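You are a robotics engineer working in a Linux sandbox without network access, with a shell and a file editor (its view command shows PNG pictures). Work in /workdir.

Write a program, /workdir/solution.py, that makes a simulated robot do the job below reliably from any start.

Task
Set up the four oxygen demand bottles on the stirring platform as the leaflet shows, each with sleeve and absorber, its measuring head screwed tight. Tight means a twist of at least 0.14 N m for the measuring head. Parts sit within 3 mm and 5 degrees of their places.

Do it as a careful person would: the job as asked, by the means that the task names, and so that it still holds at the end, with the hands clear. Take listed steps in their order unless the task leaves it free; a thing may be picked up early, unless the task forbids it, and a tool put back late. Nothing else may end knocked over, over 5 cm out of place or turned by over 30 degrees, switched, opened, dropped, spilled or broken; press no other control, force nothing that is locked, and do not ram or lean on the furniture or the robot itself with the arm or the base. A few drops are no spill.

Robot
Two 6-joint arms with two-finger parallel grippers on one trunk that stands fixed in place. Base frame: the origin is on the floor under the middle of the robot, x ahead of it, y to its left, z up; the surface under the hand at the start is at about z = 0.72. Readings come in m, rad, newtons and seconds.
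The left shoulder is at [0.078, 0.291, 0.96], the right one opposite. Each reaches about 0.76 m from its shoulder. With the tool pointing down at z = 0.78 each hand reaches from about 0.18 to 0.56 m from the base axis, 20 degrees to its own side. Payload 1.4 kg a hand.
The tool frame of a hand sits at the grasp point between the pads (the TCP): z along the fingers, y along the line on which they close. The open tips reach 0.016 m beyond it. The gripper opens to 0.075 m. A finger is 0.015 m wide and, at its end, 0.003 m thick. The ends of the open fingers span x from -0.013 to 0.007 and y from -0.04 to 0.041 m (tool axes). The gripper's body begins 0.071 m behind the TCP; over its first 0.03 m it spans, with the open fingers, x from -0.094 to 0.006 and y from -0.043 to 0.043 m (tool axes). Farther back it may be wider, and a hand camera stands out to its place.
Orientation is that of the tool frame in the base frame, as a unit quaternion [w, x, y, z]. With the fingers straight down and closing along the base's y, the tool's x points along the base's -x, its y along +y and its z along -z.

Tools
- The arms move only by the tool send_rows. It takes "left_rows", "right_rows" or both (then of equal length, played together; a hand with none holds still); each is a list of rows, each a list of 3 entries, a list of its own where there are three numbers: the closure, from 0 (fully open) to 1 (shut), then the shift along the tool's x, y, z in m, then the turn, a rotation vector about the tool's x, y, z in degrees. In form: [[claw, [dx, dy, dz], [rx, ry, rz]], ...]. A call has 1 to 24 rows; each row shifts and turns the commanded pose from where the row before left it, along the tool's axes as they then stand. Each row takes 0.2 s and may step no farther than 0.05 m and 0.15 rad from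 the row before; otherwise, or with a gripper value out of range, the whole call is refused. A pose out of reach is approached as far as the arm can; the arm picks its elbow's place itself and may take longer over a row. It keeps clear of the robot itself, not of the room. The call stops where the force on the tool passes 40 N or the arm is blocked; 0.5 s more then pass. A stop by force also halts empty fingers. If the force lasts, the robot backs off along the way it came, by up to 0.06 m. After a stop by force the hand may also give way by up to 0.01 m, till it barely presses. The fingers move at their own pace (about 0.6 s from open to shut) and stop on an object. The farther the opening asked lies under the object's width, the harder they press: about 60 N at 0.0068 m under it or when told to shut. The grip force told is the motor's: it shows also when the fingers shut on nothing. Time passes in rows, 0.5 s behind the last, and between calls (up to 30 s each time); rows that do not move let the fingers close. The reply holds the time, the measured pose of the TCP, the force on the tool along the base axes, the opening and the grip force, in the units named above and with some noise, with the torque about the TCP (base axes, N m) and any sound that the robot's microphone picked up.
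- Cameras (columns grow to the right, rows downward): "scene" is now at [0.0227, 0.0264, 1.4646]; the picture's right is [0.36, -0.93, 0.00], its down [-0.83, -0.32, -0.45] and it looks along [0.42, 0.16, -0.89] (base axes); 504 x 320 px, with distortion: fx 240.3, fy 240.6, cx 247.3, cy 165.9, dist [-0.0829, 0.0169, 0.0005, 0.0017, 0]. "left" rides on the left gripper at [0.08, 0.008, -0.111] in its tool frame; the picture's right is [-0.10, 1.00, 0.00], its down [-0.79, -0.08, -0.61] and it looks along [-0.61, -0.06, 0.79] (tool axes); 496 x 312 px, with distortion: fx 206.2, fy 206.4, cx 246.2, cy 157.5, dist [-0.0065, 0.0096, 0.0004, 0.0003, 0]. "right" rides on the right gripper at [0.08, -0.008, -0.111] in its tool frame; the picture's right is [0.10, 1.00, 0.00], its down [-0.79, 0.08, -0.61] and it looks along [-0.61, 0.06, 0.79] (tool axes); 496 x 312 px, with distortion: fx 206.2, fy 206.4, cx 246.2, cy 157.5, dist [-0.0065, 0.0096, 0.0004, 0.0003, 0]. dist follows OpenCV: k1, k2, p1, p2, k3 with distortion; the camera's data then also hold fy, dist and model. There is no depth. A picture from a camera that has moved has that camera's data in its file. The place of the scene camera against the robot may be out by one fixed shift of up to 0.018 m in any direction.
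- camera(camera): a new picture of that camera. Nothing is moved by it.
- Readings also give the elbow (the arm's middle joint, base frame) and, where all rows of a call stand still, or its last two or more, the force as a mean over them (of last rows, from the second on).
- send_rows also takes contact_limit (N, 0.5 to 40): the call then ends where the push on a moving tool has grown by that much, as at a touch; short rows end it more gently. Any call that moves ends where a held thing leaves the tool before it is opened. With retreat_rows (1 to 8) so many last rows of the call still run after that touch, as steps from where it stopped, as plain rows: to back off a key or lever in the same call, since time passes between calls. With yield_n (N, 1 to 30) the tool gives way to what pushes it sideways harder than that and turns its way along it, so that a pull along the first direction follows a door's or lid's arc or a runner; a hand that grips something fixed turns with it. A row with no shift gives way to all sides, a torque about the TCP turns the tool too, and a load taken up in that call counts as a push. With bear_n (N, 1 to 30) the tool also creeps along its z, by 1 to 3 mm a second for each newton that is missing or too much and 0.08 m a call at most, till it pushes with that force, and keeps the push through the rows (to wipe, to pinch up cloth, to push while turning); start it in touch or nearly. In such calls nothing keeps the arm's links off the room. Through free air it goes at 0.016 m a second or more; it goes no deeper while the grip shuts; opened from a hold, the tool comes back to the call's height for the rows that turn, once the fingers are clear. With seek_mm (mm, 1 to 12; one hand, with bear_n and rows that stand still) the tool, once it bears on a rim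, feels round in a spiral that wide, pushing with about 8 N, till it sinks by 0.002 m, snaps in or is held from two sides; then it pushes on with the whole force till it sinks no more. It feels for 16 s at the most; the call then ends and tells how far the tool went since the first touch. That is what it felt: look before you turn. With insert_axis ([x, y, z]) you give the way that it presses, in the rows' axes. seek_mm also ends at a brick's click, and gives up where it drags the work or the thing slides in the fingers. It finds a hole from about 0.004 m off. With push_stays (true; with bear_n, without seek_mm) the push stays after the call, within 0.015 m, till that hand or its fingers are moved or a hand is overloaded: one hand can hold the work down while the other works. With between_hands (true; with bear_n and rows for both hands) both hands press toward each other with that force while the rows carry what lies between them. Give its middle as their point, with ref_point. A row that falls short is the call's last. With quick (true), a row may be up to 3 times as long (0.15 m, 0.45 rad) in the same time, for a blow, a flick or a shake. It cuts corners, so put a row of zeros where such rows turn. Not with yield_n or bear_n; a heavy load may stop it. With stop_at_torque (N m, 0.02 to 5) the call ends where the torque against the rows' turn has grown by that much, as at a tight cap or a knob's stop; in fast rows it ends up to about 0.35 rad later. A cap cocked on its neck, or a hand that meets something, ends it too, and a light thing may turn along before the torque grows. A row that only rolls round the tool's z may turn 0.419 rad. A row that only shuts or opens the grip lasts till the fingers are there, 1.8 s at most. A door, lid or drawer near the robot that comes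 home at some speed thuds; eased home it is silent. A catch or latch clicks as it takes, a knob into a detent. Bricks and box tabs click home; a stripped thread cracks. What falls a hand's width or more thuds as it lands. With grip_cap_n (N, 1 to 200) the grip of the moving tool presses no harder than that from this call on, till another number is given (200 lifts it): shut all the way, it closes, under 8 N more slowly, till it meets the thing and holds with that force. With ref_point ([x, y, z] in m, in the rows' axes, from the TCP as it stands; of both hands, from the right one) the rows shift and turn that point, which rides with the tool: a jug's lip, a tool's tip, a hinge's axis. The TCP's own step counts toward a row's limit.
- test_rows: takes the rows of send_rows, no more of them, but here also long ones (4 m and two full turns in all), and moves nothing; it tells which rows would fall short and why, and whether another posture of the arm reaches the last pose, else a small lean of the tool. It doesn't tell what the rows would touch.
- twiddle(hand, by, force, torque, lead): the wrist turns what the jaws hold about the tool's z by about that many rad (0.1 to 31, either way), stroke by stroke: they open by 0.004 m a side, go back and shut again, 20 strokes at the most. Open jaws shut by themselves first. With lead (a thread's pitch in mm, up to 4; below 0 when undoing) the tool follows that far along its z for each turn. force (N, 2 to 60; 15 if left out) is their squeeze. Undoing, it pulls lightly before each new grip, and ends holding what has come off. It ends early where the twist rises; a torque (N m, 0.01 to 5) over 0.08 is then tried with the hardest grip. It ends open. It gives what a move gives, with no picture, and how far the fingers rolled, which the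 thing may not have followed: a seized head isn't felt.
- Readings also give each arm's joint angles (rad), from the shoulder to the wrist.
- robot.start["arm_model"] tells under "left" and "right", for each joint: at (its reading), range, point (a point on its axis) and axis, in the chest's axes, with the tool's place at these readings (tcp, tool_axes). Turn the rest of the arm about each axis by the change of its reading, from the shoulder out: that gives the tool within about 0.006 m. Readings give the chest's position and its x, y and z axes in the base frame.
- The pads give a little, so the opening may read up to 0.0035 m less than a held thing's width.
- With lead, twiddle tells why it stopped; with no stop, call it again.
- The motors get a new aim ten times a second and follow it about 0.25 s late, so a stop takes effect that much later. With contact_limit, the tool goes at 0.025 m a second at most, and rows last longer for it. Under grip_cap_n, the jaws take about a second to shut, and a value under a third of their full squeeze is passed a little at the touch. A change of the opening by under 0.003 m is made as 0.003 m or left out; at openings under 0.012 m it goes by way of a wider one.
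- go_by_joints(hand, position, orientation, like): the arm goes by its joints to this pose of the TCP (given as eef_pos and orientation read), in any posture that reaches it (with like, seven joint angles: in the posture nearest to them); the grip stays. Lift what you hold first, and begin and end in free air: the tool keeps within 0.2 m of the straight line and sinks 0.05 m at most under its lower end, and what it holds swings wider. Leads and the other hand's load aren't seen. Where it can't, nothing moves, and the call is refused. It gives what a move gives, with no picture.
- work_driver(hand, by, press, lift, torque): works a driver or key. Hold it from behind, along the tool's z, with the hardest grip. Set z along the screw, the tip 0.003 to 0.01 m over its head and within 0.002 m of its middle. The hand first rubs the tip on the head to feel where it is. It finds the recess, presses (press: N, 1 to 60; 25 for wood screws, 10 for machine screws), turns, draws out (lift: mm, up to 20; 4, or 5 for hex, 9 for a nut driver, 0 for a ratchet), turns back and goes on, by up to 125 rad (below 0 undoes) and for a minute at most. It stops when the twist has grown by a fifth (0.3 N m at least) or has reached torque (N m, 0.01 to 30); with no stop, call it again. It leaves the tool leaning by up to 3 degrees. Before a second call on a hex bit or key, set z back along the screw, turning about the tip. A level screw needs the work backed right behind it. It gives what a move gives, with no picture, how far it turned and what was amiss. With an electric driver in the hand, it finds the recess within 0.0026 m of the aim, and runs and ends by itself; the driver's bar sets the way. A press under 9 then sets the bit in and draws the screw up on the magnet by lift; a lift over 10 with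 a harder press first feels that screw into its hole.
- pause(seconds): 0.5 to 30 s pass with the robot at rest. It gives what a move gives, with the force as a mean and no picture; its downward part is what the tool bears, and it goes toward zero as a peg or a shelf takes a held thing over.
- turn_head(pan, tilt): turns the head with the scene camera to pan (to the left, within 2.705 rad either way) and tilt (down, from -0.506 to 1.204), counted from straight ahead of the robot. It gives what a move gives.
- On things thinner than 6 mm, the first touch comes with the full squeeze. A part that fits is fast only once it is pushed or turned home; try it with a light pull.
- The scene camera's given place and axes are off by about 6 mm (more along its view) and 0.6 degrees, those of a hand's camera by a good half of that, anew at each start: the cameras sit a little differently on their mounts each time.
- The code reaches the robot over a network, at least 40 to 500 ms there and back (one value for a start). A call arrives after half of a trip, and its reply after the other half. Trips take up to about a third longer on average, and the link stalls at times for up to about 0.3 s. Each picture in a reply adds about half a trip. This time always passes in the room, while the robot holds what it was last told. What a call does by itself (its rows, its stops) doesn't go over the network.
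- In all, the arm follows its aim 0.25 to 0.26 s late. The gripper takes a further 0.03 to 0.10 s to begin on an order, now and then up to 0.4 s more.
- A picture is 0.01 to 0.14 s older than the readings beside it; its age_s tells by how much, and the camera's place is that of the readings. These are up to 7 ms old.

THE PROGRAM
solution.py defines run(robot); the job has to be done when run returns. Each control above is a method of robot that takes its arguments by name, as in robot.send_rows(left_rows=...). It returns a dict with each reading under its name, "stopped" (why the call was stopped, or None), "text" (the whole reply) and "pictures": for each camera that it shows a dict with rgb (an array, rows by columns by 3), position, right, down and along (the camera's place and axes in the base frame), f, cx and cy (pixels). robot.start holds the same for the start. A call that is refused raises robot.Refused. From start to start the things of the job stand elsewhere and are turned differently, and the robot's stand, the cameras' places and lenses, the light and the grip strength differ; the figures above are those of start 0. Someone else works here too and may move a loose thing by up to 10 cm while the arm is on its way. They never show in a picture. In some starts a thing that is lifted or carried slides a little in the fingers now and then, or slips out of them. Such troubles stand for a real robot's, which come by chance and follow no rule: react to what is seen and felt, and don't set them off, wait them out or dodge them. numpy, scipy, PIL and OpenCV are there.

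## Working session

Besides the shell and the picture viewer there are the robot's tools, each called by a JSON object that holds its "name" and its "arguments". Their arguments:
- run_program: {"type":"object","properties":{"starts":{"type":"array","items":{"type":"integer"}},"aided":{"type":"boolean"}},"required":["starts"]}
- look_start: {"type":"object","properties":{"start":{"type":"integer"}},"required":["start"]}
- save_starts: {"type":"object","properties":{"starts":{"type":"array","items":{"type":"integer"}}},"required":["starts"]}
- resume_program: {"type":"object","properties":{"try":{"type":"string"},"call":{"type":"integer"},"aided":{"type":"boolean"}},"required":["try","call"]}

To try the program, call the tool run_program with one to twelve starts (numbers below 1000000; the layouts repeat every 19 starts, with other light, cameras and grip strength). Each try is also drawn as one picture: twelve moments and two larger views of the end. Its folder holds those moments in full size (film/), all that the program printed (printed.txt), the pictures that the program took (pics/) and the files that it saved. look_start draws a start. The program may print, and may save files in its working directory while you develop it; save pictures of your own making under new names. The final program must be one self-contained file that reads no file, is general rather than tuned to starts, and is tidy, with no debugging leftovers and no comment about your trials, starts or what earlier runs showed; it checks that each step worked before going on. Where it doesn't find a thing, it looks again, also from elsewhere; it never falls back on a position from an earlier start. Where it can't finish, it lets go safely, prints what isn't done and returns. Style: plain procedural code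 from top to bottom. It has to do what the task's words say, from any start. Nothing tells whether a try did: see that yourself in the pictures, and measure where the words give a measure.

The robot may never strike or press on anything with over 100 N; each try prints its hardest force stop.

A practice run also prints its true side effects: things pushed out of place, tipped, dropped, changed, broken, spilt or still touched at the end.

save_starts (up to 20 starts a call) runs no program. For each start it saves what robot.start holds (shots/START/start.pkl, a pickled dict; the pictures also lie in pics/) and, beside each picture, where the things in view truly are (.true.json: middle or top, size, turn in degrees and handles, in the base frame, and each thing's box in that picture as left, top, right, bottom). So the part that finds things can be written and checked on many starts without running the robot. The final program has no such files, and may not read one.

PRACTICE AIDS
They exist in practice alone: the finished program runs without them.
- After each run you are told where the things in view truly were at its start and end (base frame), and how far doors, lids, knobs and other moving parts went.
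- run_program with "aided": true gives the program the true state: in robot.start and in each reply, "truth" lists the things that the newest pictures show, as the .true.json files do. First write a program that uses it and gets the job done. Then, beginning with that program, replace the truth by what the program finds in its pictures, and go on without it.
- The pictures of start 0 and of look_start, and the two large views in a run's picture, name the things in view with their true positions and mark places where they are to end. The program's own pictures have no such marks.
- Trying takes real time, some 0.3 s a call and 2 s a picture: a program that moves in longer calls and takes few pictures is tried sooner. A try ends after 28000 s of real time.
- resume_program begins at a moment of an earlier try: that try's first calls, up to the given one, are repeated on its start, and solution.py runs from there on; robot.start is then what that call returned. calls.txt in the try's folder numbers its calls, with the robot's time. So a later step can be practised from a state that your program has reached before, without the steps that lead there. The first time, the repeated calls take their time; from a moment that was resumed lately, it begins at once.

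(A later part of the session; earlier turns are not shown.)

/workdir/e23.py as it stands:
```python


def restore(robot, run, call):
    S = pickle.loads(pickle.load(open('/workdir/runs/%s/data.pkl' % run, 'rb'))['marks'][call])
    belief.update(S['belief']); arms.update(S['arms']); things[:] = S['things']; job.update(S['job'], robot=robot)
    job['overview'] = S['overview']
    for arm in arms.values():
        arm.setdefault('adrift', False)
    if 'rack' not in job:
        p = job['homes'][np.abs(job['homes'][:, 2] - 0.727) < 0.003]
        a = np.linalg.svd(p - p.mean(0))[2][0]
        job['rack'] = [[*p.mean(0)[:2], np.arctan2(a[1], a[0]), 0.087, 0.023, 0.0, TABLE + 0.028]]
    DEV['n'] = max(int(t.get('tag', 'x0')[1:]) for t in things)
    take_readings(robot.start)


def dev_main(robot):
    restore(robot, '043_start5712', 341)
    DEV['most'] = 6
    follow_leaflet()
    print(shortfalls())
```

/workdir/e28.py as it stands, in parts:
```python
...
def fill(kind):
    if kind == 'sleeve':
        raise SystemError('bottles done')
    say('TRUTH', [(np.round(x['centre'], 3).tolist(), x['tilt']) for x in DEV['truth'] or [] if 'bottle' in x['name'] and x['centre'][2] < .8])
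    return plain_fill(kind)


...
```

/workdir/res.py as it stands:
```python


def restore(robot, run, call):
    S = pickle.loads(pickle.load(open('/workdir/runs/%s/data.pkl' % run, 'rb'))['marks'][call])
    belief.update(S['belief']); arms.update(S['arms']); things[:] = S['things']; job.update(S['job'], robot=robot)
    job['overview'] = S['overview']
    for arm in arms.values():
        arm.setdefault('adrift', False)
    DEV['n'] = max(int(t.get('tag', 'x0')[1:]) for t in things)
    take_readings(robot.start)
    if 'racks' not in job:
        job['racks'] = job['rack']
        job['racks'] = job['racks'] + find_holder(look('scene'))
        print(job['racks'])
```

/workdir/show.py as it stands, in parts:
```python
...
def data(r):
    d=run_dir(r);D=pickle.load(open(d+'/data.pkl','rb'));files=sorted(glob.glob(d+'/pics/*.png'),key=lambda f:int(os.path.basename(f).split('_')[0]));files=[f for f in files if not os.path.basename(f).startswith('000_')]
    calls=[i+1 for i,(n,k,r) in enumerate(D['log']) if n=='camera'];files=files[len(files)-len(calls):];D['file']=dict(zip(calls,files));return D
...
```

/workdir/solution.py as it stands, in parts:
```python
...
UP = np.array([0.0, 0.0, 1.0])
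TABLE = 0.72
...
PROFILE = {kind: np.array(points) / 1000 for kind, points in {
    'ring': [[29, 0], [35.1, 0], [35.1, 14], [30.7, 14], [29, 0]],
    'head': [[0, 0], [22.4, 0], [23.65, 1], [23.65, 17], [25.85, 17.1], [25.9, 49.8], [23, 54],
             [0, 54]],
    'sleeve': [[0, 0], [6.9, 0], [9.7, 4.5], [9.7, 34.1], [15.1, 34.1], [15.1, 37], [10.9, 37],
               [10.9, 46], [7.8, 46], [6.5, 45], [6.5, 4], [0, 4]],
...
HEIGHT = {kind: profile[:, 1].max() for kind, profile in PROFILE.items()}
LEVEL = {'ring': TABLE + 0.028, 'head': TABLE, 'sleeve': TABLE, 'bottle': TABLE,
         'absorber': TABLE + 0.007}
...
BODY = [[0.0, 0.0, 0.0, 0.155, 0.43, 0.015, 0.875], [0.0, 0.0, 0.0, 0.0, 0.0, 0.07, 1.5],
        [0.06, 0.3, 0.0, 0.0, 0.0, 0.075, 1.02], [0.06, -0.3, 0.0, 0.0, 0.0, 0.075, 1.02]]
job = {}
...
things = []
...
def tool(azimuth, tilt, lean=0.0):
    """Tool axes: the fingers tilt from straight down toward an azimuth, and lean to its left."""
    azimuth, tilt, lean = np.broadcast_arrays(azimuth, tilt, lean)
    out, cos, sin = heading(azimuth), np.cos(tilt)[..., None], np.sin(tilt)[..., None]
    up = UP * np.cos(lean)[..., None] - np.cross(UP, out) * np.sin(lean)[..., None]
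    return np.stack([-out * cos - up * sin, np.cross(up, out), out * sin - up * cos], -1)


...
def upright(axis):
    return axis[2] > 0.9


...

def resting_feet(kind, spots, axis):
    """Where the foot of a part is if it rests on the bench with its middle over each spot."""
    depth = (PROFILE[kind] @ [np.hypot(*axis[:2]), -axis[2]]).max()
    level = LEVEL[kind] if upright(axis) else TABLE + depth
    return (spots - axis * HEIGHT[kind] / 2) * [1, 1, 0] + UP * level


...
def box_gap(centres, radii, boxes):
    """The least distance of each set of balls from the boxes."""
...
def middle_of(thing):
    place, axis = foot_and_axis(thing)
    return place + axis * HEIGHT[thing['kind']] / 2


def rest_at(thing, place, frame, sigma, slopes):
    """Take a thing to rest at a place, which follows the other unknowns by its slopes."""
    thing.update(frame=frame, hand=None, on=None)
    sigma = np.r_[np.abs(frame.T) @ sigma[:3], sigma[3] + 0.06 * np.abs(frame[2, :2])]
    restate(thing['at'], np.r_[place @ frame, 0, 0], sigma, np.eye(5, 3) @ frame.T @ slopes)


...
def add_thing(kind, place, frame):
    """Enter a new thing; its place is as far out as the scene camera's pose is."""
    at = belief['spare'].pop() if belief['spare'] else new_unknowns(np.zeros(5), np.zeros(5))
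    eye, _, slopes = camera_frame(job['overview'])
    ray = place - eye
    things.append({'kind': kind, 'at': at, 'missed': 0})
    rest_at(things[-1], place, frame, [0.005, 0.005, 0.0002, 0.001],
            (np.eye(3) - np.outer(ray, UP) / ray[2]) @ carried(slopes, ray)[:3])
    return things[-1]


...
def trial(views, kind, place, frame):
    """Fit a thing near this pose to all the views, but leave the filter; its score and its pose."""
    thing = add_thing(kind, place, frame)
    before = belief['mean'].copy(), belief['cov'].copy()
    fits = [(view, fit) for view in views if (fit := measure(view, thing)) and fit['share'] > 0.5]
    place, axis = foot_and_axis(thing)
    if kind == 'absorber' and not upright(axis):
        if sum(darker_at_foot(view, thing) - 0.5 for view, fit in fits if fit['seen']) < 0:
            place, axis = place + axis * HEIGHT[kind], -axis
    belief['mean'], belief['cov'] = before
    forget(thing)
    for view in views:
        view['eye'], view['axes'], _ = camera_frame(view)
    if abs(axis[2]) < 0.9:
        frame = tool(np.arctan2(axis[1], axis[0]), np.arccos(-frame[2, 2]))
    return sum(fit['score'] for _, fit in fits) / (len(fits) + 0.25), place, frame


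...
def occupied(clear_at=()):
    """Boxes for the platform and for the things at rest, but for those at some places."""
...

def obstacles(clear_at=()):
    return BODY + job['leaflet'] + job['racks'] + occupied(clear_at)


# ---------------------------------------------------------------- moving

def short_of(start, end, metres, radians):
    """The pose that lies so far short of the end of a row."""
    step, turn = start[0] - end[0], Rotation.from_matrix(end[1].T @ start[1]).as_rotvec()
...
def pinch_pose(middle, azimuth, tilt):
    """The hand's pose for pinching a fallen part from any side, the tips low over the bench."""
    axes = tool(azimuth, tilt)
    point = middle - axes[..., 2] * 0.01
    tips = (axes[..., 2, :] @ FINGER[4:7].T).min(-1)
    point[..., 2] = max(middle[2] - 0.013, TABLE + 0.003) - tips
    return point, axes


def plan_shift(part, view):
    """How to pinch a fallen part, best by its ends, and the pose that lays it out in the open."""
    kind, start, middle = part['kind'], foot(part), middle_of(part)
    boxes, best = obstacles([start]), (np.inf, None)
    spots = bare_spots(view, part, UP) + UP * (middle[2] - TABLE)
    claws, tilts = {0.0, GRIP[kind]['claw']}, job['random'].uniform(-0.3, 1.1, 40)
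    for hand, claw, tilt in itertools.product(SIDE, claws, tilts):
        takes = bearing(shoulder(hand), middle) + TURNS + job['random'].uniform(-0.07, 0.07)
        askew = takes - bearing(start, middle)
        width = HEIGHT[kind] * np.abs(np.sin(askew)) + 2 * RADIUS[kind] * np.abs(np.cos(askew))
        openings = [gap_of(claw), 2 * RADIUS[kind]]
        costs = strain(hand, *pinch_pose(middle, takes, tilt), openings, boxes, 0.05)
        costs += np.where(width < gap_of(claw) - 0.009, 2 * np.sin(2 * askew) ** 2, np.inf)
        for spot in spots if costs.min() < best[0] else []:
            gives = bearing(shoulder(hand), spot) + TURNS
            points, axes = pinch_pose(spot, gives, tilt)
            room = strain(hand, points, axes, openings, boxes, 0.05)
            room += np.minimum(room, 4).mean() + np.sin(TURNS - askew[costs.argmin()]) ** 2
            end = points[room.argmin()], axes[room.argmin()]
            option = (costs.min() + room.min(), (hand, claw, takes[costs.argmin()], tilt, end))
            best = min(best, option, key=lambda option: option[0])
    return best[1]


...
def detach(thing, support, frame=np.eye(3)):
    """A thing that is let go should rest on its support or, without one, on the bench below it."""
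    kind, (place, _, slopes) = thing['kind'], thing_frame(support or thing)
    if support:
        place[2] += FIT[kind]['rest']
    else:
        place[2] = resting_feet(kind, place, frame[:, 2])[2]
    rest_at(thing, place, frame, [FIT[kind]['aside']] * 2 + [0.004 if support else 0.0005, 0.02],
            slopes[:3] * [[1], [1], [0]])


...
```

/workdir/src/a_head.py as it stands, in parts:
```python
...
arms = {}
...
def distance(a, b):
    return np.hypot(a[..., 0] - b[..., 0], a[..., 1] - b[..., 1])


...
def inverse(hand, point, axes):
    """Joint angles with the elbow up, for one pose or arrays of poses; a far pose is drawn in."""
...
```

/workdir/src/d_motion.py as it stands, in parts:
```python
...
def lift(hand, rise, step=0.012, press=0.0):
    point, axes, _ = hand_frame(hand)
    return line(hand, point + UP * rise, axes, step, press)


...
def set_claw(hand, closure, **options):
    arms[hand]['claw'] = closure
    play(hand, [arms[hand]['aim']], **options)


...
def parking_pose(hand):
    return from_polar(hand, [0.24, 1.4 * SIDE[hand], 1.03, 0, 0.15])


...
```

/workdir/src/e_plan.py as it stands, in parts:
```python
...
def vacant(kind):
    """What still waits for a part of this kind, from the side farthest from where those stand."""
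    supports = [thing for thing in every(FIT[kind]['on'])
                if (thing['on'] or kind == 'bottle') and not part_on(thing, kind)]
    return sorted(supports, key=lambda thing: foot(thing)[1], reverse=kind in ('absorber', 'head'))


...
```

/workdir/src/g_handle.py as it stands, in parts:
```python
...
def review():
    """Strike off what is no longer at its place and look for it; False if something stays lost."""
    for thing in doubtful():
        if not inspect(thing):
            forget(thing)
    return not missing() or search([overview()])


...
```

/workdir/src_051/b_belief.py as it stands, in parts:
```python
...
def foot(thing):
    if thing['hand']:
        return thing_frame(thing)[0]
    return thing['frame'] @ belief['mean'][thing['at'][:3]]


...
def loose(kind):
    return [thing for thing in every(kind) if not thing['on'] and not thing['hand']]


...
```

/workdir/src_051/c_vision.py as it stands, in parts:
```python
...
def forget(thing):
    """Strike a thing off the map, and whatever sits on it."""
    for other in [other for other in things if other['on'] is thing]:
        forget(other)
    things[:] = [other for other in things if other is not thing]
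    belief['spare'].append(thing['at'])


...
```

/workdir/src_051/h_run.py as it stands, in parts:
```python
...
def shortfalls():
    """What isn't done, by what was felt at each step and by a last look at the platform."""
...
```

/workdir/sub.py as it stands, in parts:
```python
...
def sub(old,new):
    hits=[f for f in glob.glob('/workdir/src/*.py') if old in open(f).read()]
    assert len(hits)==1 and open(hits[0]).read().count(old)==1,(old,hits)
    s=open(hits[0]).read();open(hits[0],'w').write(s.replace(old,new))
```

```bash
cd /workdir && cp -r src src_057 && cat sub.py mk.sh && grep -n "racks" src/*.py && sed -n 1,80p dev.py && sed -n 617,631p src/c_vision.py
```

```text
import glob
def sub(old,new):
    hits=[f for f in glob.glob('/workdir/src/*.py') if old in open(f).read()]
    assert len(hits)==1 and open(hits[0]).read().count(old)==1,(old,hits)
    s=open(hits[0]).read();open(hits[0],'w').write(s.replace(old,new))
cd /workdir; cat src/*.py dev.py e18.py $1 > solution.py
src/c_vision.py:705:    return BODY + job['leaflet'] + job['racks'] + occupied(clear_at)
src/e_plan.py:59:    over_racks = above[:, fingers:].min(-1)
src/e_plan.py:60:    cost[within] = np.where(gap > 0.003, 4 * np.exp(-gap / 0.008) + ramp(over_racks, 0.035, 0.01)
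src/f_survey.py:18:    job.update(robot=robot, random=np.random.default_rng(0), leaflet=[], racks=[],
src/f_survey.py:131:        job['racks'] = stand_of('absorber', 0.087, 0.023) + find_holder(view)


# ================================================================ practice wrapper
import pickle, time, traceback, os
np.set_printoptions(precision=4, suppress=True, linewidth=200)
DEV = {'log': [], 'truth': None}


class Tap:
    def __init__(self, robot):
        self.robot, self.start, self.Refused = robot, robot.start, robot.Refused

    def __getattr__(self, name):
        def call(**kw):
            r = getattr(self.robot, name)(**kw)
            if r.get('truth') is not None:
                DEV['truth'] = r['truth']
            slim = dict(r, pictures={c: {k: v for k, v in p.items() if k != 'rgb'} for c, p in (r.get('pictures') or {}).items()})
            DEV['log'].append((name, {k: v for k, v in kw.items() if 'rows' not in k}, slim))
            if r.get('stopped') or 'short by' in r['text'] or 'sound' in r['text'] or 'heard' in r['text']:
                say('>>', [l[:200] for l in r['text'].split('\n') if not any(l.startswith(k) for k in ['time_s', 'left_', 'right_', 'chest', 'head pan', 'taken', 'stops so']) and 'allow a turn' not in l])
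            return r
        return call


def say(*a):
    if 'out' not in DEV:
        DEV['out'] = open('dev.txt', 'w')
    print('#%d' % len(DEV['log']), *a, file=DEV['out'], flush=True)


def state():
    return {'belief': belief, 'arms': arms, 'things': things, 'job': {k: v for k, v in job.items() if k not in ('robot', 'overview')},
            'overview': {k: v for k, v in job.get('overview', {}).items() if k not in ('maps', 'rgb', 'free', 'fits', 'bodies')}}


def spy(name, after):
    inner = globals()[name]

    def outer(*a, **k):
        r = inner(*a, **k)
        after(r, *a, **k)
        return r
    globals()[name] = outer


def tag(t):
    if 'tag' not in t:
        DEV['n'] = DEV.get('n', -1) + 1
        t['tag'] = t['kind'][0] + str(DEV['n'])
    return t['tag']


def told(v, _):
    say('look', v['camera'], 'ok' if v['trusted'] else 'UNTRUSTED', ' '.join((tag(t) if f['seen'] else tag(t).upper()) + '!' * int(f['surprise'] > 16) + '*' * bool(t['hand']) for t in things if (f := v['fits'].get(id(t)))))
    DEV.setdefault('fits', {})[len(DEV['log'])] = {tag(t): {k: (np.float32(x) if k == 'uv' else x) for k, x in f.items() if k not in ('points', 'normals', 'stripe')} for t in things if (f := v['fits'].get(id(t)))}


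spy('digest', told)
spy('confirmed', lambda r, views, t, *a: r and say('new', tag(t), foot(t)))
spy('best_fit', lambda r, views, kind, spots: say('fit', kind, round(r[0], 2), (r[1] + r[2][:, 2] * HEIGHT[kind] / 2).round(3), r[2][:, 2].round(2)))
real_run = globals().get('run')


def run(robot):
    t0 = time.process_time()
    try:
        dev_main(Tap(robot))
    except Exception:
        print(traceback.format_exc()[-350:])
    finally:
        pickle.dump({'log': DEV['log'], 'fits': DEV.get('fits'), 'marks': DEV.get('marks'), 'leads': DEV.get('leads'), 'start': robot.start, 'state': state()}, open('data.pkl', 'wb'))
        print('calls', len(DEV['log']), 'cpu', round(time.process_time() - t0))


def dev_main(robot):
    real_run(robot)
def row_of(kind):
    """The middle of a row of things and its heading, which points to the robot's left."""
    places = np.array([foot(thing) for thing in every(kind)])
    along = np.linalg.svd(places - places.mean(0))[2][0]
    return places.mean(0), np.arctan2(along[1], along[0]) % np.pi


def stand_of(kind, half_length, half_width):
    """A list of the box, if it is known, in which a row of four things stands."""
    if len(every(kind)) < 4:
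        return []
    middle, angle = row_of(kind)
    return [[middle[0], middle[1], angle, half_length, half_width, 0.0, TABLE + 0.028]]
```

```bash
cd /workdir && python3 - <<'E'
from sub import sub
sub('''def resting_feet(kind, spots, axis):
    """Where the foot of a part is if it rests on the bench with its middle over each spot."""
    depth = (PROFILE[kind] @ [np.hypot(*axis[:2]), -axis[2]]).max()
    level = LEVEL[kind] if upright(axis) else TABLE + depth
    return (spots - axis * HEIGHT[kind] / 2) * [1, 1, 0] + UP * level
''','''def covers(box, spots):
    return box_gap(spots[..., None, :] * [1, 1, 0], 0.0, [box]) <= 0


def ground(spots):
    """The height of the bench at each spot, or of the rack that stands there."""
    level = np.full(spots.shape[:-1], TABLE)
    for box in job['racks']:
        level = np.where(covers(box, spots), box[-1], level)
    return level


def on_rack(kind, place, axis):
    return bool(not upright(axis) and ground(place + axis * HEIGHT[kind] / 2) > TABLE)


def resting_feet(kind, spots, axis):
    """Where the foot of a part is if it rests with its middle over each spot."""
    depth = (PROFILE[kind] @ [np.hypot(*axis[:2]), -axis[2]]).max()
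    level = LEVEL[kind] if upright(axis) else ground(spots)[..., None] + depth
    return (spots - axis * HEIGHT[kind] / 2) * [1, 1, 0] + UP * level
''')
sub('''    """Enter a new thing; its place is as far out as the scene camera's pose is."""
''','''    """Enter a new thing; its place is as far out as the scene camera's pose is.

    A part that has fallen onto a rack may dip into a hole or over the edge.
    """
''')
sub('''    rest_at(things[-1], place, frame, [0.005, 0.005, 0.0002, 0.001],
''','''    dip = [0.003, 0.1] if on_rack(kind, place, frame[:, 2]) else [0.0002, 0.001]
    rest_at(things[-1], place, frame, [0.005, 0.005] + dip,
''')
sub('''        frame = tool(np.arctan2(axis[1], axis[0]), np.arccos(-frame[2, 2]))
''','''        rise = axis[2] if on_rack(kind, place, axis) else frame[2, 2]
        frame = tool(np.arctan2(axis[1], axis[0]), np.arccos(-rise))
''')
sub('''def obstacles(clear_at=()):
    return BODY + job['leaflet'] + job['racks'] + occupied(clear_at)
''','''def obstacles(clear_at=()):
    """All that is in the way; a rack with a fallen part on it may be neared like the bench."""
    fallen = [middle_of(thing) for thing in things
              if not thing['hand'] and not upright(thing['frame'][:, 2])]
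    racks = [box[:-1] + [box[-1] - 0.003 * any(covers(box, spot) for spot in fallen)]
             for box in job['racks']]
    return BODY + job['leaflet'] + racks + occupied(clear_at)
''')
sub('''max(middle[2] - 0.013, TABLE + 0.003) - tips''','''max(middle[2] - 0.013, ground(middle) + 0.003) - tips''')
sub('''UP * (middle[2] - TABLE)''','''UP * (middle[2] - ground(middle))''')
sub('''        place[2] = resting_feet(kind, place, frame[:, 2])[2]
''','''        place[2] = resting_feet(kind, place + frame[:, 2] * HEIGHT[kind] / 2, frame[:, 2])[2]
''')
E
diff -r src_057 src | head -90; grep -n "TABLE" src/*.py | cut -c1-150; cat e18.py | head -60; sh mk.sh; python3 -c "compile(open('solution.py').read(),'s','exec')"
```

```text
diff -r src_057/a_head.py src/a_head.py
170a171,186
> def covers(box, spots):
>     return box_gap(spots[..., None, :] * [1, 1, 0], 0.0, [box]) <= 0
> 
> 
> def ground(spots):
>     """The height of the bench at each spot, or of the rack that stands there."""
>     level = np.full(spots.shape[:-1], TABLE)
>     for box in job['racks']:
>         level = np.where(covers(box, spots), box[-1], level)
>     return level
> 
> 
> def on_rack(kind, place, axis):
>     return bool(not upright(axis) and ground(place + axis * HEIGHT[kind] / 2) > TABLE)
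> 
> 
172c188
<     """Where the foot of a part is if it rests on the bench with its middle over each spot."""
---
>     """Where the foot of a part is if it rests with its middle over each spot."""
174c190
<     level = LEVEL[kind] if upright(axis) else TABLE + depth
---
>     level = LEVEL[kind] if upright(axis) else ground(spots)[..., None] + depth
diff -r src_057/c_vision.py src/c_vision.py
477c477,480
<     """Enter a new thing; its place is as far out as the scene camera's pose is."""
---
>     """Enter a new thing; its place is as far out as the scene camera's pose is.
> 
>     A part that has fallen onto a rack may dip into a hole or over the edge.
>     """
482c485,486
<     rest_at(things[-1], place, frame, [0.005, 0.005, 0.0002, 0.001],
---
>     dip = [0.003, 0.1] if on_rack(kind, place, frame[:, 2]) else [0.0002, 0.001]
>     rest_at(things[-1], place, frame, [0.005, 0.005] + dip,
598c602,603
<         frame = tool(np.arctan2(axis[1], axis[0]), np.arccos(-frame[2, 2]))
---
>         rise = axis[2] if on_rack(kind, place, axis) else frame[2, 2]
>         frame = tool(np.arctan2(axis[1], axis[0]), np.arccos(-rise))
705c710,715
<     return BODY + job['leaflet'] + job['racks'] + occupied(clear_at)
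---
>     """All that is in the way; a rack with a fallen part on it may be neared like the bench."""
>     fallen = [middle_of(thing) for thing in things
>               if not thing['hand'] and not upright(thing['frame'][:, 2])]
>     racks = [box[:-1] + [box[-1] - 0.003 * any(covers(box, spot) for spot in fallen)]
>              for box in job['racks']]
>     return BODY + job['leaflet'] + racks + occupied(clear_at)
diff -r src_057/e_plan.py src/e_plan.py
183c183
<     point[..., 2] = max(middle[2] - 0.013, TABLE + 0.003) - tips
---
>     point[..., 2] = max(middle[2] - 0.013, ground(middle) + 0.003) - tips
191c191
<     spots = bare_spots(view, part, UP) + UP * (middle[2] - TABLE)
---
>     spots = bare_spots(view, part, UP) + UP * (middle[2] - ground(middle))
diff -r src_057/g_handle.py src/g_handle.py
21c21
<         place[2] = resting_feet(kind, place, frame[:, 2])[2]
---
>         place[2] = resting_feet(kind, place + frame[:, 2] * HEIGHT[kind] / 2, frame[:, 2])[2]
src/a_head.py:19:TABLE = 0.72
src/a_head.py:43:LEVEL = {'ring': TABLE + 0.028, 'head': TABLE, 'sleeve': TABLE, 'bottle': TABLE,
src/a_head.py:44:         'absorber': TABLE + 0.007}
src/a_head.py:177:    level = np.full(spots.shape[:-1], TABLE)
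src/a_head.py:184:    return bool(not upright(axis) and ground(place + axis * HEIGHT[kind] / 2) > TABLE)
src/c_vision.py:262:        seen &= points[:, 2] > TABLE + 0.028
src/c_vision.py:634:    return [[middle[0], middle[1], angle, half_length, half_width, 0.0, TABLE + 0.028]]
src/c_vision.py:643:    places = (middle * [1, 1, 0] + UP * TABLE + np.outer(back, heading(angle - np.pi / 2))
src/c_vision.py:664:             0.07 - 0.58 * rise / 2, 0.03, TABLE + rise + 0.07] for rise in (0.0, 0.07, 0.14, 0.21)]
src/c_vision.py:678:    spots = np.stack([x.ravel(), y.ravel(), np.full(x.size, TABLE + 0.024)], 1)
src/d_motion.py:165:    clutter = TABLE + (0.115 if len(loose('bottle')) else 0.05)
src/e_plan.py:56:    above, fingers = centres[..., 2] - radii - TABLE, 2 * len(FINGER_BALLS) * len(openings)
src/e_plan.py:138:    spots = np.stack([x.ravel(), y.ravel(), np.full(x.size, TABLE)], 1)
src/e_plan.py:247:            & ((centres[..., 2] - radii).min(-1) > TABLE + 0.13))


def true_of(t):
    c = [x for x in DEV['truth'] or [] if t['kind'] in x['name'].replace('oxygen demand ', '')]
    if not c:
        return None
    p = foot(t) + foot_and_axis(t)[1] * HEIGHT[t['kind']] / 2
    x = min(c, key=lambda x: np.linalg.norm(x['centre'] - p))
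    return x if np.linalg.norm(x['centre'] - p) < 0.05 else None


def mm(v):
    return (np.array(v) * 1e3).round(1).tolist()


def lined(r, hand, place, azimuth, cameras, support, aside):
    t = held(hand)
    a, b = true_of(t), support and (true_of(support) if support['kind'] != 'ring' else None)
    x = belief['mean'][t['at']]
    say('line_up', r, tag(t), 'err', mm(foot(t) - place()), 'in hand', mm(x[:3]), np.degrees(x[3:]).round(1), 'open', arms[hand]['opening'],
        *(['TRUE', mm(np.array(a['centre'][:2]) - b['centre'][:2]) if b else '', 'dz', mm(a['foot_top_z'][0] - foot(t)[2]), 'tilt', a['tilt']] if a else []))


def sat(r, t, s, cameras):
    height = FIT[t['kind']]['rest']
    a = true_of(t)
    say('seated', r, tag(t), mm(foot(t) - foot(s) - UP * height), np.degrees(belief['mean'][t['at'][3:]]).round(1), *(['TRUE', a['foot_top_z'][0], a['tilt']] if a else []))


def swung(r, hand, head, *a):
    h, b = true_of(head), true_of(head['on'])
    say('regrip', r, 'slack', mm(slack_of(head)), *(['TRUE', h['foot_top_z'][0], 'yaw', (h['yaw'] - b['yaw']) % 360, b['yaw'], 'tilt', h['tilt'], b['tilt']] if h and b else []))


def before(name, note):
    inner = globals()[name]

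    def outer(*a, **k):
        note(*a, **k)
        return inner(*a, **k)
    globals()[name] = outer


def mark():
    DEV.setdefault('marks', {})[len(DEV['log'])] = pickle.dumps(state())


spy('line_up', lined)
spy('seated', sat)
spy('regrip', swung)
spy('lower', lambda r, hand, place, az, slack: say('lower', r, mm(foot(held(hand)) - place)))
spy('take', lambda r, part, hand, *a: say('take', r, tag(part), 'open', arms[hand]['opening'], arms[hand]['squeeze']))
spy('close_in', lambda r, hand, kind, t, pose, hover: say('close_in', r, hand, t and tag(t[0]), mm(hand_frame(hand)[0] - pose()[0])))
spy('travel', lambda r, hand, p, a: r or say('TRAVEL FAILED', hand, p, hand_frame(hand)[0]))
spy('plan_strokes', lambda r, head: say('strokes', r and (r[0], np.degrees([r[1][0], *r[2:4]]).round())))
spy('plan_tightening', lambda r, head, failed: say('tightening', r and (r[0], r[1][2], np.degrees([r[1][0], *r[2:4], *r[4]]).round())))
spy('turn', lambda r, hand, head, grip, start, end, *a: end < start and say('turn', hand[0], round(np.degrees(end)), round(np.degrees(tool_angles(hand_frame(hand)[1])[0]), 1), 'T', arms[hand]['twist'], arms[OTHER[hand]]['twist'], 'Fz', DEV['log'][-1][2][hand + '_ft_force'][2]))
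spy('screw_on', lambda r, head: say('SCREWED', r, tag(head), mm(slack_of(head))))
before('carry_out', lambda part, support, c: say('CARRY', tag(part), foot(part), support and tag(support), c['hand'], np.degrees([c['slant'], c['take'], c['give']]).round(), round(c['cost'], 1)))
before('recover', lambda part, hand: (say('RECOVER', tag(part)), print('recover', tag(part), len(DEV['log']), end='; ')))
```

```bash
cd /workdir && grep -n -w -E "ground|covers|on_rack" src/*.py dev.py e18.py | cut -c1-140; awk 'length>100{print FILENAME": "FNR}' src/*.py; cat lg.sh
```

```text
src/a_head.py:171:def covers(box, spots):
src/a_head.py:175:def ground(spots):
src/a_head.py:179:        level = np.where(covers(box, spots), box[-1], level)
src/a_head.py:183:def on_rack(kind, place, axis):
src/a_head.py:184:    return bool(not upright(axis) and ground(place + axis * HEIGHT[kind] / 2) > TABLE)
src/a_head.py:190:    level = LEVEL[kind] if upright(axis) else ground(spots)[..., None] + depth
src/c_vision.py:485:    dip = [0.003, 0.1] if on_rack(kind, place, frame[:, 2]) else [0.0002, 0.001]
src/c_vision.py:602:        rise = axis[2] if on_rack(kind, place, axis) else frame[2, 2]
src/c_vision.py:713:    racks = [box[:-1] + [box[-1] - 0.003 * any(covers(box, spot) for spot in fallen)]
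src/e_plan.py:183:    point[..., 2] = max(middle[2] - 0.013, ground(middle) + 0.003) - tips
src/e_plan.py:191:    spots = bare_spots(view, part, UP) + UP * (middle[2] - ground(middle))
src/g_handle.py:171:    """Whether a view shows a sleeve in whose mouth something covers the red of the bore."""
# compact log: lg.sh run lo hi [all]
awk -v lo=$2 -v hi=$3 '{n=substr($1,2)+0} n>=lo && n<=hi' runs/$1*/dev.txt | if [ -z "$4" ]; then grep -v " look "; else cat; fi | sed 's/  */ /g; s/, /,/g' | cut -c1-170
```

{"name": "run_program", "arguments": {"starts": [9518], "aided": true}}

```text
start 9518: the program ran to its end; ended at 2200 s after 1370 calls; force stops 0; side effects: none; picture: runs/060_start9518/film.png
truly, at the start (base frame, m): stirring platform middle [0.488, 0.252, 0.741], turned 125.0 degrees; rubber sleeve middle [0.238, 0.345, 0.743], turned 73.0 degrees; absorber capsule middle [0.34, 0.024, 0.752], turned -20.0 degrees; oxygen demand bottle middle [0.301, 0.419, 0.782], turned 47.0 degrees; rubber sleeve middle [0.227, 0.282, 0.743], turned 121.0 degrees; absorber capsule middle [0.38, 0.009, 0.752], turned -20.0 degrees; rubber sleeve middle [0.447, 0.08, 0.743], turned -117.0 degrees; absorber capsule middle [0.419, -0.006, 0.752], turned -20.0 degrees; oxygen demand bottle middle [0.126, 0.521, 0.782], turned 74.0 degrees; rubber sleeve middle [0.194, 0.17, 0.743], turned 106.0 degrees; absorber capsule middle [0.459, -0.02, 0.752], turned -20.0 degrees; measuring head middle [0.524, -0.122, 0.747], turned -95.0 degrees; measuring head middle [0.629, -0.144, 0.747], turned 23.0 degrees; measuring head middle [0.698, 0.003, 0.747], turned 96.0 degrees; measuring head middle [0.787, -0.111, 0.747], turned 117.0 degrees; sleeve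 holder middle [0.243, 0.217, 0.731], turned -41.0 degrees
truly, at the end (base frame, m): stirring platform middle [0.488, 0.252, 0.741], turned 125.0 degrees; oxygen demand bottle middle [0.413, 0.36, 0.81], turned 110.0 degrees; oxygen demand bottle middle [0.564, 0.143, 0.81], turned -97.0 degrees; oxygen demand bottle middle [0.464, 0.288, 0.81], turned -164.0 degrees; oxygen demand bottle middle [0.514, 0.216, 0.81], turned -102.0 degrees; measuring head middle [0.464, 0.288, 0.886], turned 146.0 degrees; measuring head middle [0.514, 0.216, 0.886], turned -73.0 degrees; measuring head middle [0.413, 0.36, 0.886], turned -30.0 degrees; measuring head middle [0.564, 0.143, 0.886], turned 92.0 degrees; green cartridge middle [-0.065, 0.649, 0.763], turned -45.0 degrees; orange cartridge middle [-0.093, 0.677, 0.763], turned -45.0 degrees; yellow stopcock middle [-0.148, 0.594, 0.749], turned -45.0 degrees; manifold lid middle [-0.037, 0.791, 0.736], turned -47.0 degrees; cartridge holder middle [-0.136, 0.72, 0.736], turned -45.0 degrees
Done: four bottles set up, with their heads tight.
calls 1370 cpu 67
```

```bash
cd /workdir && grep -n -E ">>|RECOVER|fit |CARRY|TRAVEL" runs/060_start9518/dev.txt | cut -c1-200 | head -50
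```

```text
37:#39 CARRY b11 [0.2987 0.4202 0.7201] r0 left [ 24.  51. -18.] 0.3
64:#96 CARRY b19 [0.1195 0.5282 0.72  ] r2 left [ 24.  19. -27.] 1.0
83:#138 CARRY b13 [0.2752 0.5454 0.7202] r3 left [ 28.  81. -26.] 0.3
102:#177 CARRY b12 [0.2049 0.4682 0.72  ] r1 left [-4. 49. 74.] 1.0
121:#221 CARRY s8 [0.2231 0.2811 0.72  ] b11 right [ 56. 106.  42.] 2.5
138:#268 CARRY s9 [0.4424 0.0765 0.7198] b19 left [ 28. -30. -11.] 0.1
155:#308 CARRY s10 [0.2338 0.3434 0.7201] b13 left [ 4. 70. -2.] 1.5
172:#341 CARRY s14 [0.1892 0.1685 0.72  ] b12 left [-20.   2.  98.] 3.1
191:#386 CARRY a16 [0.3751 0.0052 0.727 ] s14 left [ 32. -43.  10.] 0.4
208:#419 CARRY a15 [ 0.4141 -0.0091  0.7272] s10 left [ 32. -41.  -2.] 0.4
231:#479 CARRY a17 [0.3354 0.0201 0.727 ] s9 left [ 32. -45. -11.] 0.4
254:#538 CARRY a18 [ 0.4538 -0.0238  0.727 ] s8 left [ 32. -39. -18.] 0.4
273:#587 CARRY h5 [ 0.6926 -0.0005  0.7197] b12 left [ 60. -17. -14.] 3.2
330:#769 CARRY h4 [ 0.5177 -0.1256  0.7202] b13 left [ 40. -43. -34.] 0.4
396:#981 CARRY h6 [ 0.622  -0.1475  0.7199] b19 right [60. 15. 49.] 3.6
456:#1173 CARRY h7 [ 0.7786 -0.1153  0.7194] b11 right [68. 14. 66.] 7.2
```

```bash
cd /workdir && sed -n 24,52p src/b_belief.py; sed -n 1,60p src/d_motion.py; sed -n 203,230p src/d_motion.py; sed -n 12,36p src/f_survey.py; tail -4 runs/059_start9518/calls.txt; python3 -c "
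from show import *
print(list(data('060_start9518')['marks']))"
```

```text
def begin_belief():
    """An arm's errors: 6 joint offsets, 6 that change as it moves, shifts of tool and base."""
    belief.update(mean=np.zeros(0), cov=np.zeros((0, 0)), spare=[])
    belief['scene'] = new_unknowns(np.zeros(6), [0.008] * 3 + [0.01] * 3)
    for hand in SIDE:
        sigma = np.r_[np.radians([0.5, 0.5, 0.5, 3, 3, 3]), PLAY, [0.003] * 3, 0.005, 0.005, 0.003]
        arms[hand] = {'at': new_unknowns(np.zeros(18), sigma), 'claw': 0.0, 'load': 0.0,
                      'borne': 0.0, 'bias': np.zeros(6), 'parked': False}


def take_readings(reply):
    """Store the arms' readings; the farther an arm has moved, the less is known of its play."""
    for hand, arm in arms.items():
        q = np.delete(reply[hand + '_joint angles'], 2)
        point, _, jacobian = forward(hand, q)
        lever = jacobian[:3]
        q += lever.T @ np.linalg.solve(lever @ lever.T + 0.01 * np.eye(3),
                                       reply[hand + '_eef_pos'] - point)
        moved = np.maximum(np.abs(q - arm.get('q', q)) - 0.001, 0)
        kept = np.exp(-moved.sum() - moved / [0.01, 0.3, 0.3, 0.3, 0.3, 0.3])
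        at = arm['at'][6:12]
        belief['mean'][at] *= kept
        belief['cov'][at, :] *= kept[:, None]
        belief['cov'][:, at] *= kept
        loosen(at, PLAY * np.sqrt(1 - kept ** 2))
        arm.update(q=q, opening=reply[hand + '_opening'], squeeze=reply[hand + '_grasp_force'],
                   twist=reply[hand + '_wrist_torque'][2])


# ---------------------------------------------------------------- moving

def short_of(start, end, metres, radians):
    """The pose that lies so far short of the end of a row."""
    step, turn = start[0] - end[0], Rotation.from_matrix(end[1].T @ start[1]).as_rotvec()
    return (end[0] + unit(step) * min(metres, np.linalg.norm(step)),
            end[1] @ rotation(unit(turn) * min(radians, np.linalg.norm(turn))))


def play(hand, aims, **options):
    """Send the hand through these aims for its joints; False if it didn't get through."""
    robot, arm = job['robot'], arms[hand]
    path, rows = [arm['aim']], []
    for aim in np.clip(aims, LOWEST - 0.05, HIGHEST + 0.05):
        move = forward(hand, aim)[2] @ (aim - path[-1])
        count = max(np.linalg.norm(move[:3]) / 0.04, np.linalg.norm(move[3:]) / 0.13,
                    np.abs(aim - path[-1]).max() / 0.12)
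        path += list(np.linspace(path[-1], aim, int(count) + 2)[1:])
    poses = [forward(hand, aim)[:2] for aim in path]
    for (start, axes), (end, end_axes) in zip(poses, poses[1:]):
        turn = Rotation.from_matrix(axes.T @ end_axes).as_rotvec(degrees=True)
        rows.append([float(arm['claw']), ((end - start) @ axes).tolist(), turn.tolist()])
    for first in range(0, len(rows), 24):
        try:
            reply = robot.send_rows(**{hand + '_rows': rows[first:first + 24]}, **options)
        except robot.Refused:
            return False
        take_readings(reply)
        arm.update(aim=path[:first + 25][-1], parked=False)
        if reply['stopped']:
            arm['aim'] = arm['q'].copy()
            take_readings(robot.pause(seconds=1.0))
            return False
        short = re.search(r'row (\d+):.*?short by ([\d.]+) m and ([\d.]+) rad', reply['text'])
        if short:
            row, lack = first + int(short[1]), (float(short[2]), float(short[3]))
            arm['aim'] = inverse(hand, *short_of(poses[row - 1], poses[row], *lack))
            return False
    return True


def spare_lead(hand):
    """By how much the aim leads the joints, beyond what the sag takes."""
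    arm = arms[hand]
    return arm['aim'] - arm['q'] - sag(hand, arm['q'], arm['borne'])


def follow(hand, goals, press=0.0):
    """Lead the joints through these angles: each aim runs ahead by the friction and by the sag."""
    arm = arms[hand]
    last, aims = arm['q'], []
    lead = np.clip(spare_lead(hand) - arm['bias'], -FRICTION, FRICTION)
    weights = np.linspace(arm['borne'], arm['load'] - press, min(len(goals), 3) + 1)
    for i, goal in enumerate(goals):
        lead = np.clip(lead + (goal - last) * FRICTION / 0.002, -FRICTION, FRICTION)
        aims.append(goal + lead + arm['bias'] + sag(hand, goal, weights[:i + 2][-1]))
        last = goal
    arm['borne'] = weights[-1]
    return play(hand, aims)



def parking_pose(hand):
    return from_polar(hand, [0.24, 1.4 * SIDE[hand], 1.03, 0, 0.15])


def go_home(hand):
    """Go to the parking pose by the joints, which also sets right what is known of the aim."""
    robot, (point, axes) = job['robot'], parking_pose(hand)
    aim = inverse(hand, point, axes)
    try:
        take_readings(robot.go_by_joints(
            hand=hand, position=point.tolist(), like=np.insert(aim, 2, 0).tolist(),
            orientation=np.roll(Rotation.from_matrix(axes).as_quat(), 1).tolist()))
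    except robot.Refused:
        return
    arms[hand].update(aim=aim, bias=np.zeros(6), parked=True)


def park(*hands):
    """Bring hands beside the robot, out of each other's way and out of the scene picture."""
    for hand, _ in itertools.product(hands, range(3)):
        if not arms[hand]['parked']:
            travel(hand, *parking_pose(hand))
            if np.linalg.norm(hand_frame(hand)[0] - parking_pose(hand)[0]) < 0.1:
                go_home(hand)


               (0.24, -0.7, 0.98, -0.3, 0.0)])]


def wake_up(robot):
    """Clear the scene camera's view and find where the hands' cameras sit."""
    job.clear()
    job.update(robot=robot, random=np.random.default_rng(0), leaflet=[], racks=[],
               failed={kind: [] for kind in KINDS})
    things.clear()
    begin_belief()
    take_readings(robot.start)
    first = {}
    for hand, arm in arms.items():
        picture = robot.start['pictures'][hand]
        point, axes, _ = forward(hand, arm['q'])
        arm['mount'] = (picture['position'] - point) @ axes, axes.T @ picture_axes(picture)
        first[hand] = new_view(hand, picture)
        arm['aim'] = arm['q'].copy()
    for hand in SIDE:
        go_home(hand)
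        park(hand)
        locate_mount(hand, [first[hand], photograph(hand)])
    take_readings(robot.turn_head(pan=0.2, tilt=1.03))


238 349.2 s send_rows
239 352.1 s send_rows
240 352.2 s camera
241 352.3 s camera
[39, 96, 138, 177, 221, 268, 308, 341, 386, 419, 479, 538, 587, 636, 769, 845, 981, 1022, 1173, 1216]
```

```bash
cd /workdir && cat res.py > e23.py && cat >> e23.py <<'E'


def dev_main(robot):
    restore(robot, '060_start9518', 221)
    for hand, arm in arms.items():
        arm.update(aim=arm['q'].copy(), parked=False, bias=np.zeros(6), claw=0.0)
    arms['left'].update(aim=inverse('left', *parking_pose('left')), parked=True)
    forget(min(loose('sleeve'), key=lambda t: distance(foot(t), np.array([.225, .282, 0]))))
    set_claw('right', 0.3)
    lift('right', 0.045)
    for _ in range(12):
        review()
        if not vacant('sleeve') or not loose('sleeve'):
            break
        fill('sleeve')
    print(shortfalls())
E
sh mk.sh e23.py
```

```text
(no output)
```

{"name": "resume_program", "arguments": {"try": "059_start9518", "call": 241, "aided": true}}

```text
start 9518: the program ran to its end; ended at 809 s after 254 calls; force stops 0; side effects: none; picture: runs/061_start9518/film.png
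truly, at the start (base frame, m): stirring platform middle [0.488, 0.252, 0.741], turned 125.0 degrees; rubber sleeve middle [0.238, 0.345, 0.743], turned 73.0 degrees; absorber capsule middle [0.34, 0.024, 0.752], turned -20.0 degrees; oxygen demand bottle middle [0.301, 0.419, 0.782], turned 47.0 degrees; rubber sleeve middle [0.227, 0.282, 0.743], turned 121.0 degrees; absorber capsule middle [0.38, 0.009, 0.752], turned -20.0 degrees; rubber sleeve middle [0.447, 0.08, 0.743], turned -117.0 degrees; absorber capsule middle [0.419, -0.006, 0.752], turned -20.0 degrees; oxygen demand bottle middle [0.126, 0.521, 0.782], turned 74.0 degrees; rubber sleeve middle [0.194, 0.17, 0.743], turned 106.0 degrees; absorber capsule middle [0.459, -0.02, 0.752], turned -20.0 degrees; measuring head middle [0.524, -0.122, 0.747], turned -95.0 degrees; measuring head middle [0.629, -0.144, 0.747], turned 23.0 degrees; measuring head middle [0.698, 0.003, 0.747], turned 96.0 degrees; measuring head middle [0.787, -0.111, 0.747], turned 117.0 degrees; sleeve holder middle [0.243, 0.217, 0.731], turned -41.0 degrees
truly, at the end (base frame, m): stirring platform middle [0.488, 0.252, 0.741], turned 125.0 degrees; oxygen demand bottle middle [0.413, 0.362, 0.81], turned -124.0 degrees; rubber sleeve middle [0.464, 0.288, 0.862], turned -2.0 degrees; absorber capsule middle [0.34, 0.024, 0.752], turned -20.0 degrees; oxygen demand bottle middle [0.464, 0.288, 0.81], turned -34.0 degrees; rubber sleeve middle [0.413, 0.362, 0.862], turned 167.0 degrees; absorber capsule middle [0.38, 0.009, 0.752], turned -20.0 degrees; oxygen demand bottle middle [0.564, 0.143, 0.81], turned -21.0 degrees; rubber sleeve middle [0.563, 0.144, 0.862], turned -104.0 degrees; absorber capsule middle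 [0.419, -0.006, 0.752], turned -20.0 degrees; oxygen demand bottle middle [0.513, 0.216, 0.81], turned 28.0 degrees; rubber sleeve middle [0.513, 0.216, 0.862], turned -164.0 degrees; absorber capsule middle [0.459, -0.02, 0.752], turned -20.0 degrees; measuring head middle [0.524, -0.122, 0.747], turned -95.0 degrees; measuring head middle [0.629, -0.144, 0.747], turned 23.0 degrees; measuring head middle [0.698, 0.003, 0.747], turned 96.0 degrees
search ['sleeve'] 169; ['4 of the absorbers not in place', '4 of the heads not in place']
calls 254 cpu 23
```

```bash
cd /workdir && sh lg.sh 061 0 260 | head -70
```

```text
#26 fit sleeve 0.77 [0.195 0.275 0.752] [-0.84 -0.55 0.01]
#29 fit sleeve 0.8 [0.195 0.275 0.752] [-0.84 -0.54 0. ]
#29 CARRY s9 [0.442 0.0737 0.7195] b11 left [ 28. -31. -18.] 0.1
#43 close_in True left s9 [-0.4,0.5,-1.3]
#45 take True s9 open 0.0194 2.8
#60 line_up True s9 err [-0.6,-0.6,-1.6] in hand [3.0,-0.5,-43.3] [-0.4 0.5] open 0.0194 TRUE [-2.0,0.0] dz 0.4 tilt 1
#64 line_up True s9 err [-0.2,-0.9,-0.4] in hand [2.9,-0.6,-43.1] [-0.5 0.4] open 0.0194 TRUE [-2.0,0.0] dz 1.2 tilt 1
#65 lower True [1.4,-0.3,1.0]
#66 lower True [0.2,0.7,-0.2]
#66 let_go 0.0194 3.4
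#71 seated True s9 [0.6,0.3,-0.0] [0. 0.] TRUE 0.839 0
#71 CARRY s14 [0.1891 0.1687 0.72 ] b19 left [-20. 3. 93.] 3.6
#82 close_in True left s14 [-0.5,0.1,-1.0]
#84 take True s14 open 0.0169 5.6
#98 line_up True s14 err [0.1,-1.9,-0.2] in hand [-1.9,-0.1,-40.5] [0.1 0.5] open 0.0169 TRUE [2.0,0.0] dz -0.9 tilt 1
#108 line_up True s14 err [-0.1,0.1,-0.6] in hand [-2.0,-0.0,-40.3] [0.1 0.5] open 0.0169 TRUE [2.0,2.0] dz -0.6 tilt 0
#109 lower True [1.4,-0.1,0.5]
#110 lower True [0.8,-1.4,1.9]
#110 let_go 0.0169 5.4
#115 seated True s14 [-0.7,-0.9,-0.0] [0. 0.] TRUE 0.839 0
#115 CARRY s10 [0.2334 0.3434 0.72 ] b13 left [ 4. 70. -2.] 1.5
#127 close_in True left s10 [0.5,-0.5,-1.3]
#129 take True s10 open 0.018 3.6
#137 line_up True s10 err [0.6,-0.2,-1.4] in hand [1.5,-0.1,-42.4] [ 0. -0.1] open 0.018 TRUE [-1.0,-2.0] dz -0.4 tilt 0
#140 line_up True s10 err [-0.3,-0.5,-0.0] in hand [1.4,-0.1,-42.3] [ 0. -0.1] open 0.018 TRUE [-2.0,-2.0] dz 0.2 tilt 0
#141 lower True [1.0,0.7,0.2]
#142 lower True [0.2,-0.9,-1.2]
#142 let_go 0.0284 7.5
#147 seated True s10 [1.6,0.2,-0.0] [0. 0.] TRUE 0.839 0
#154 SHIFT s20 (('left',0.3),array([ 31.,-16.]),array([0.2569,0.507 ,0.7402]),array([ 46.,-16.,0.]))
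#161 close_in True left s20 [-0.6,0.3,-0.8]
#163 >> ['stopped in row 8 (left hand): the held thing left the tool; the commanded pose is now the measured one']
#189 fit sleeve 0.96 [0.252 0.285 0.732] [0.98 0.1 0.17]
#198 fit sleeve 0.97 [0.252 0.284 0.732] [0.98 0.1 0.17]
#198 CARRY s21 [0.2297 0.282 0.7286] b12 left [ 72. -6. -30.] 2.5
#215 close_in True left s21 [-0.3,-0.2,-1.1]
#217 take True s21 open 0.0299 6.7
#230 line_up True s21 err [0.2,-1.1,0.2] in hand [2.6,-0.2,-39.4] [0. 0.3] open 0.0299 TRUE [0.0,-2.0] dz -0.8 tilt 0
#240 line_up True s21 err [0.3,0.5,0.0] in hand [2.4,-0.2,-39.4] [0. 0.4] open 0.0299 TRUE [-1.0,-1.0] dz -0.8 tilt 0
#241 lower True [0.5,-0.1,0.0]
#242 lower True [0.4,1.0,-1.3]
#242 let_go 0.0299 6.6
#247 seated True s21 [0.3,1.0,-0.0] [0. 0.] TRUE 0.839 0
```

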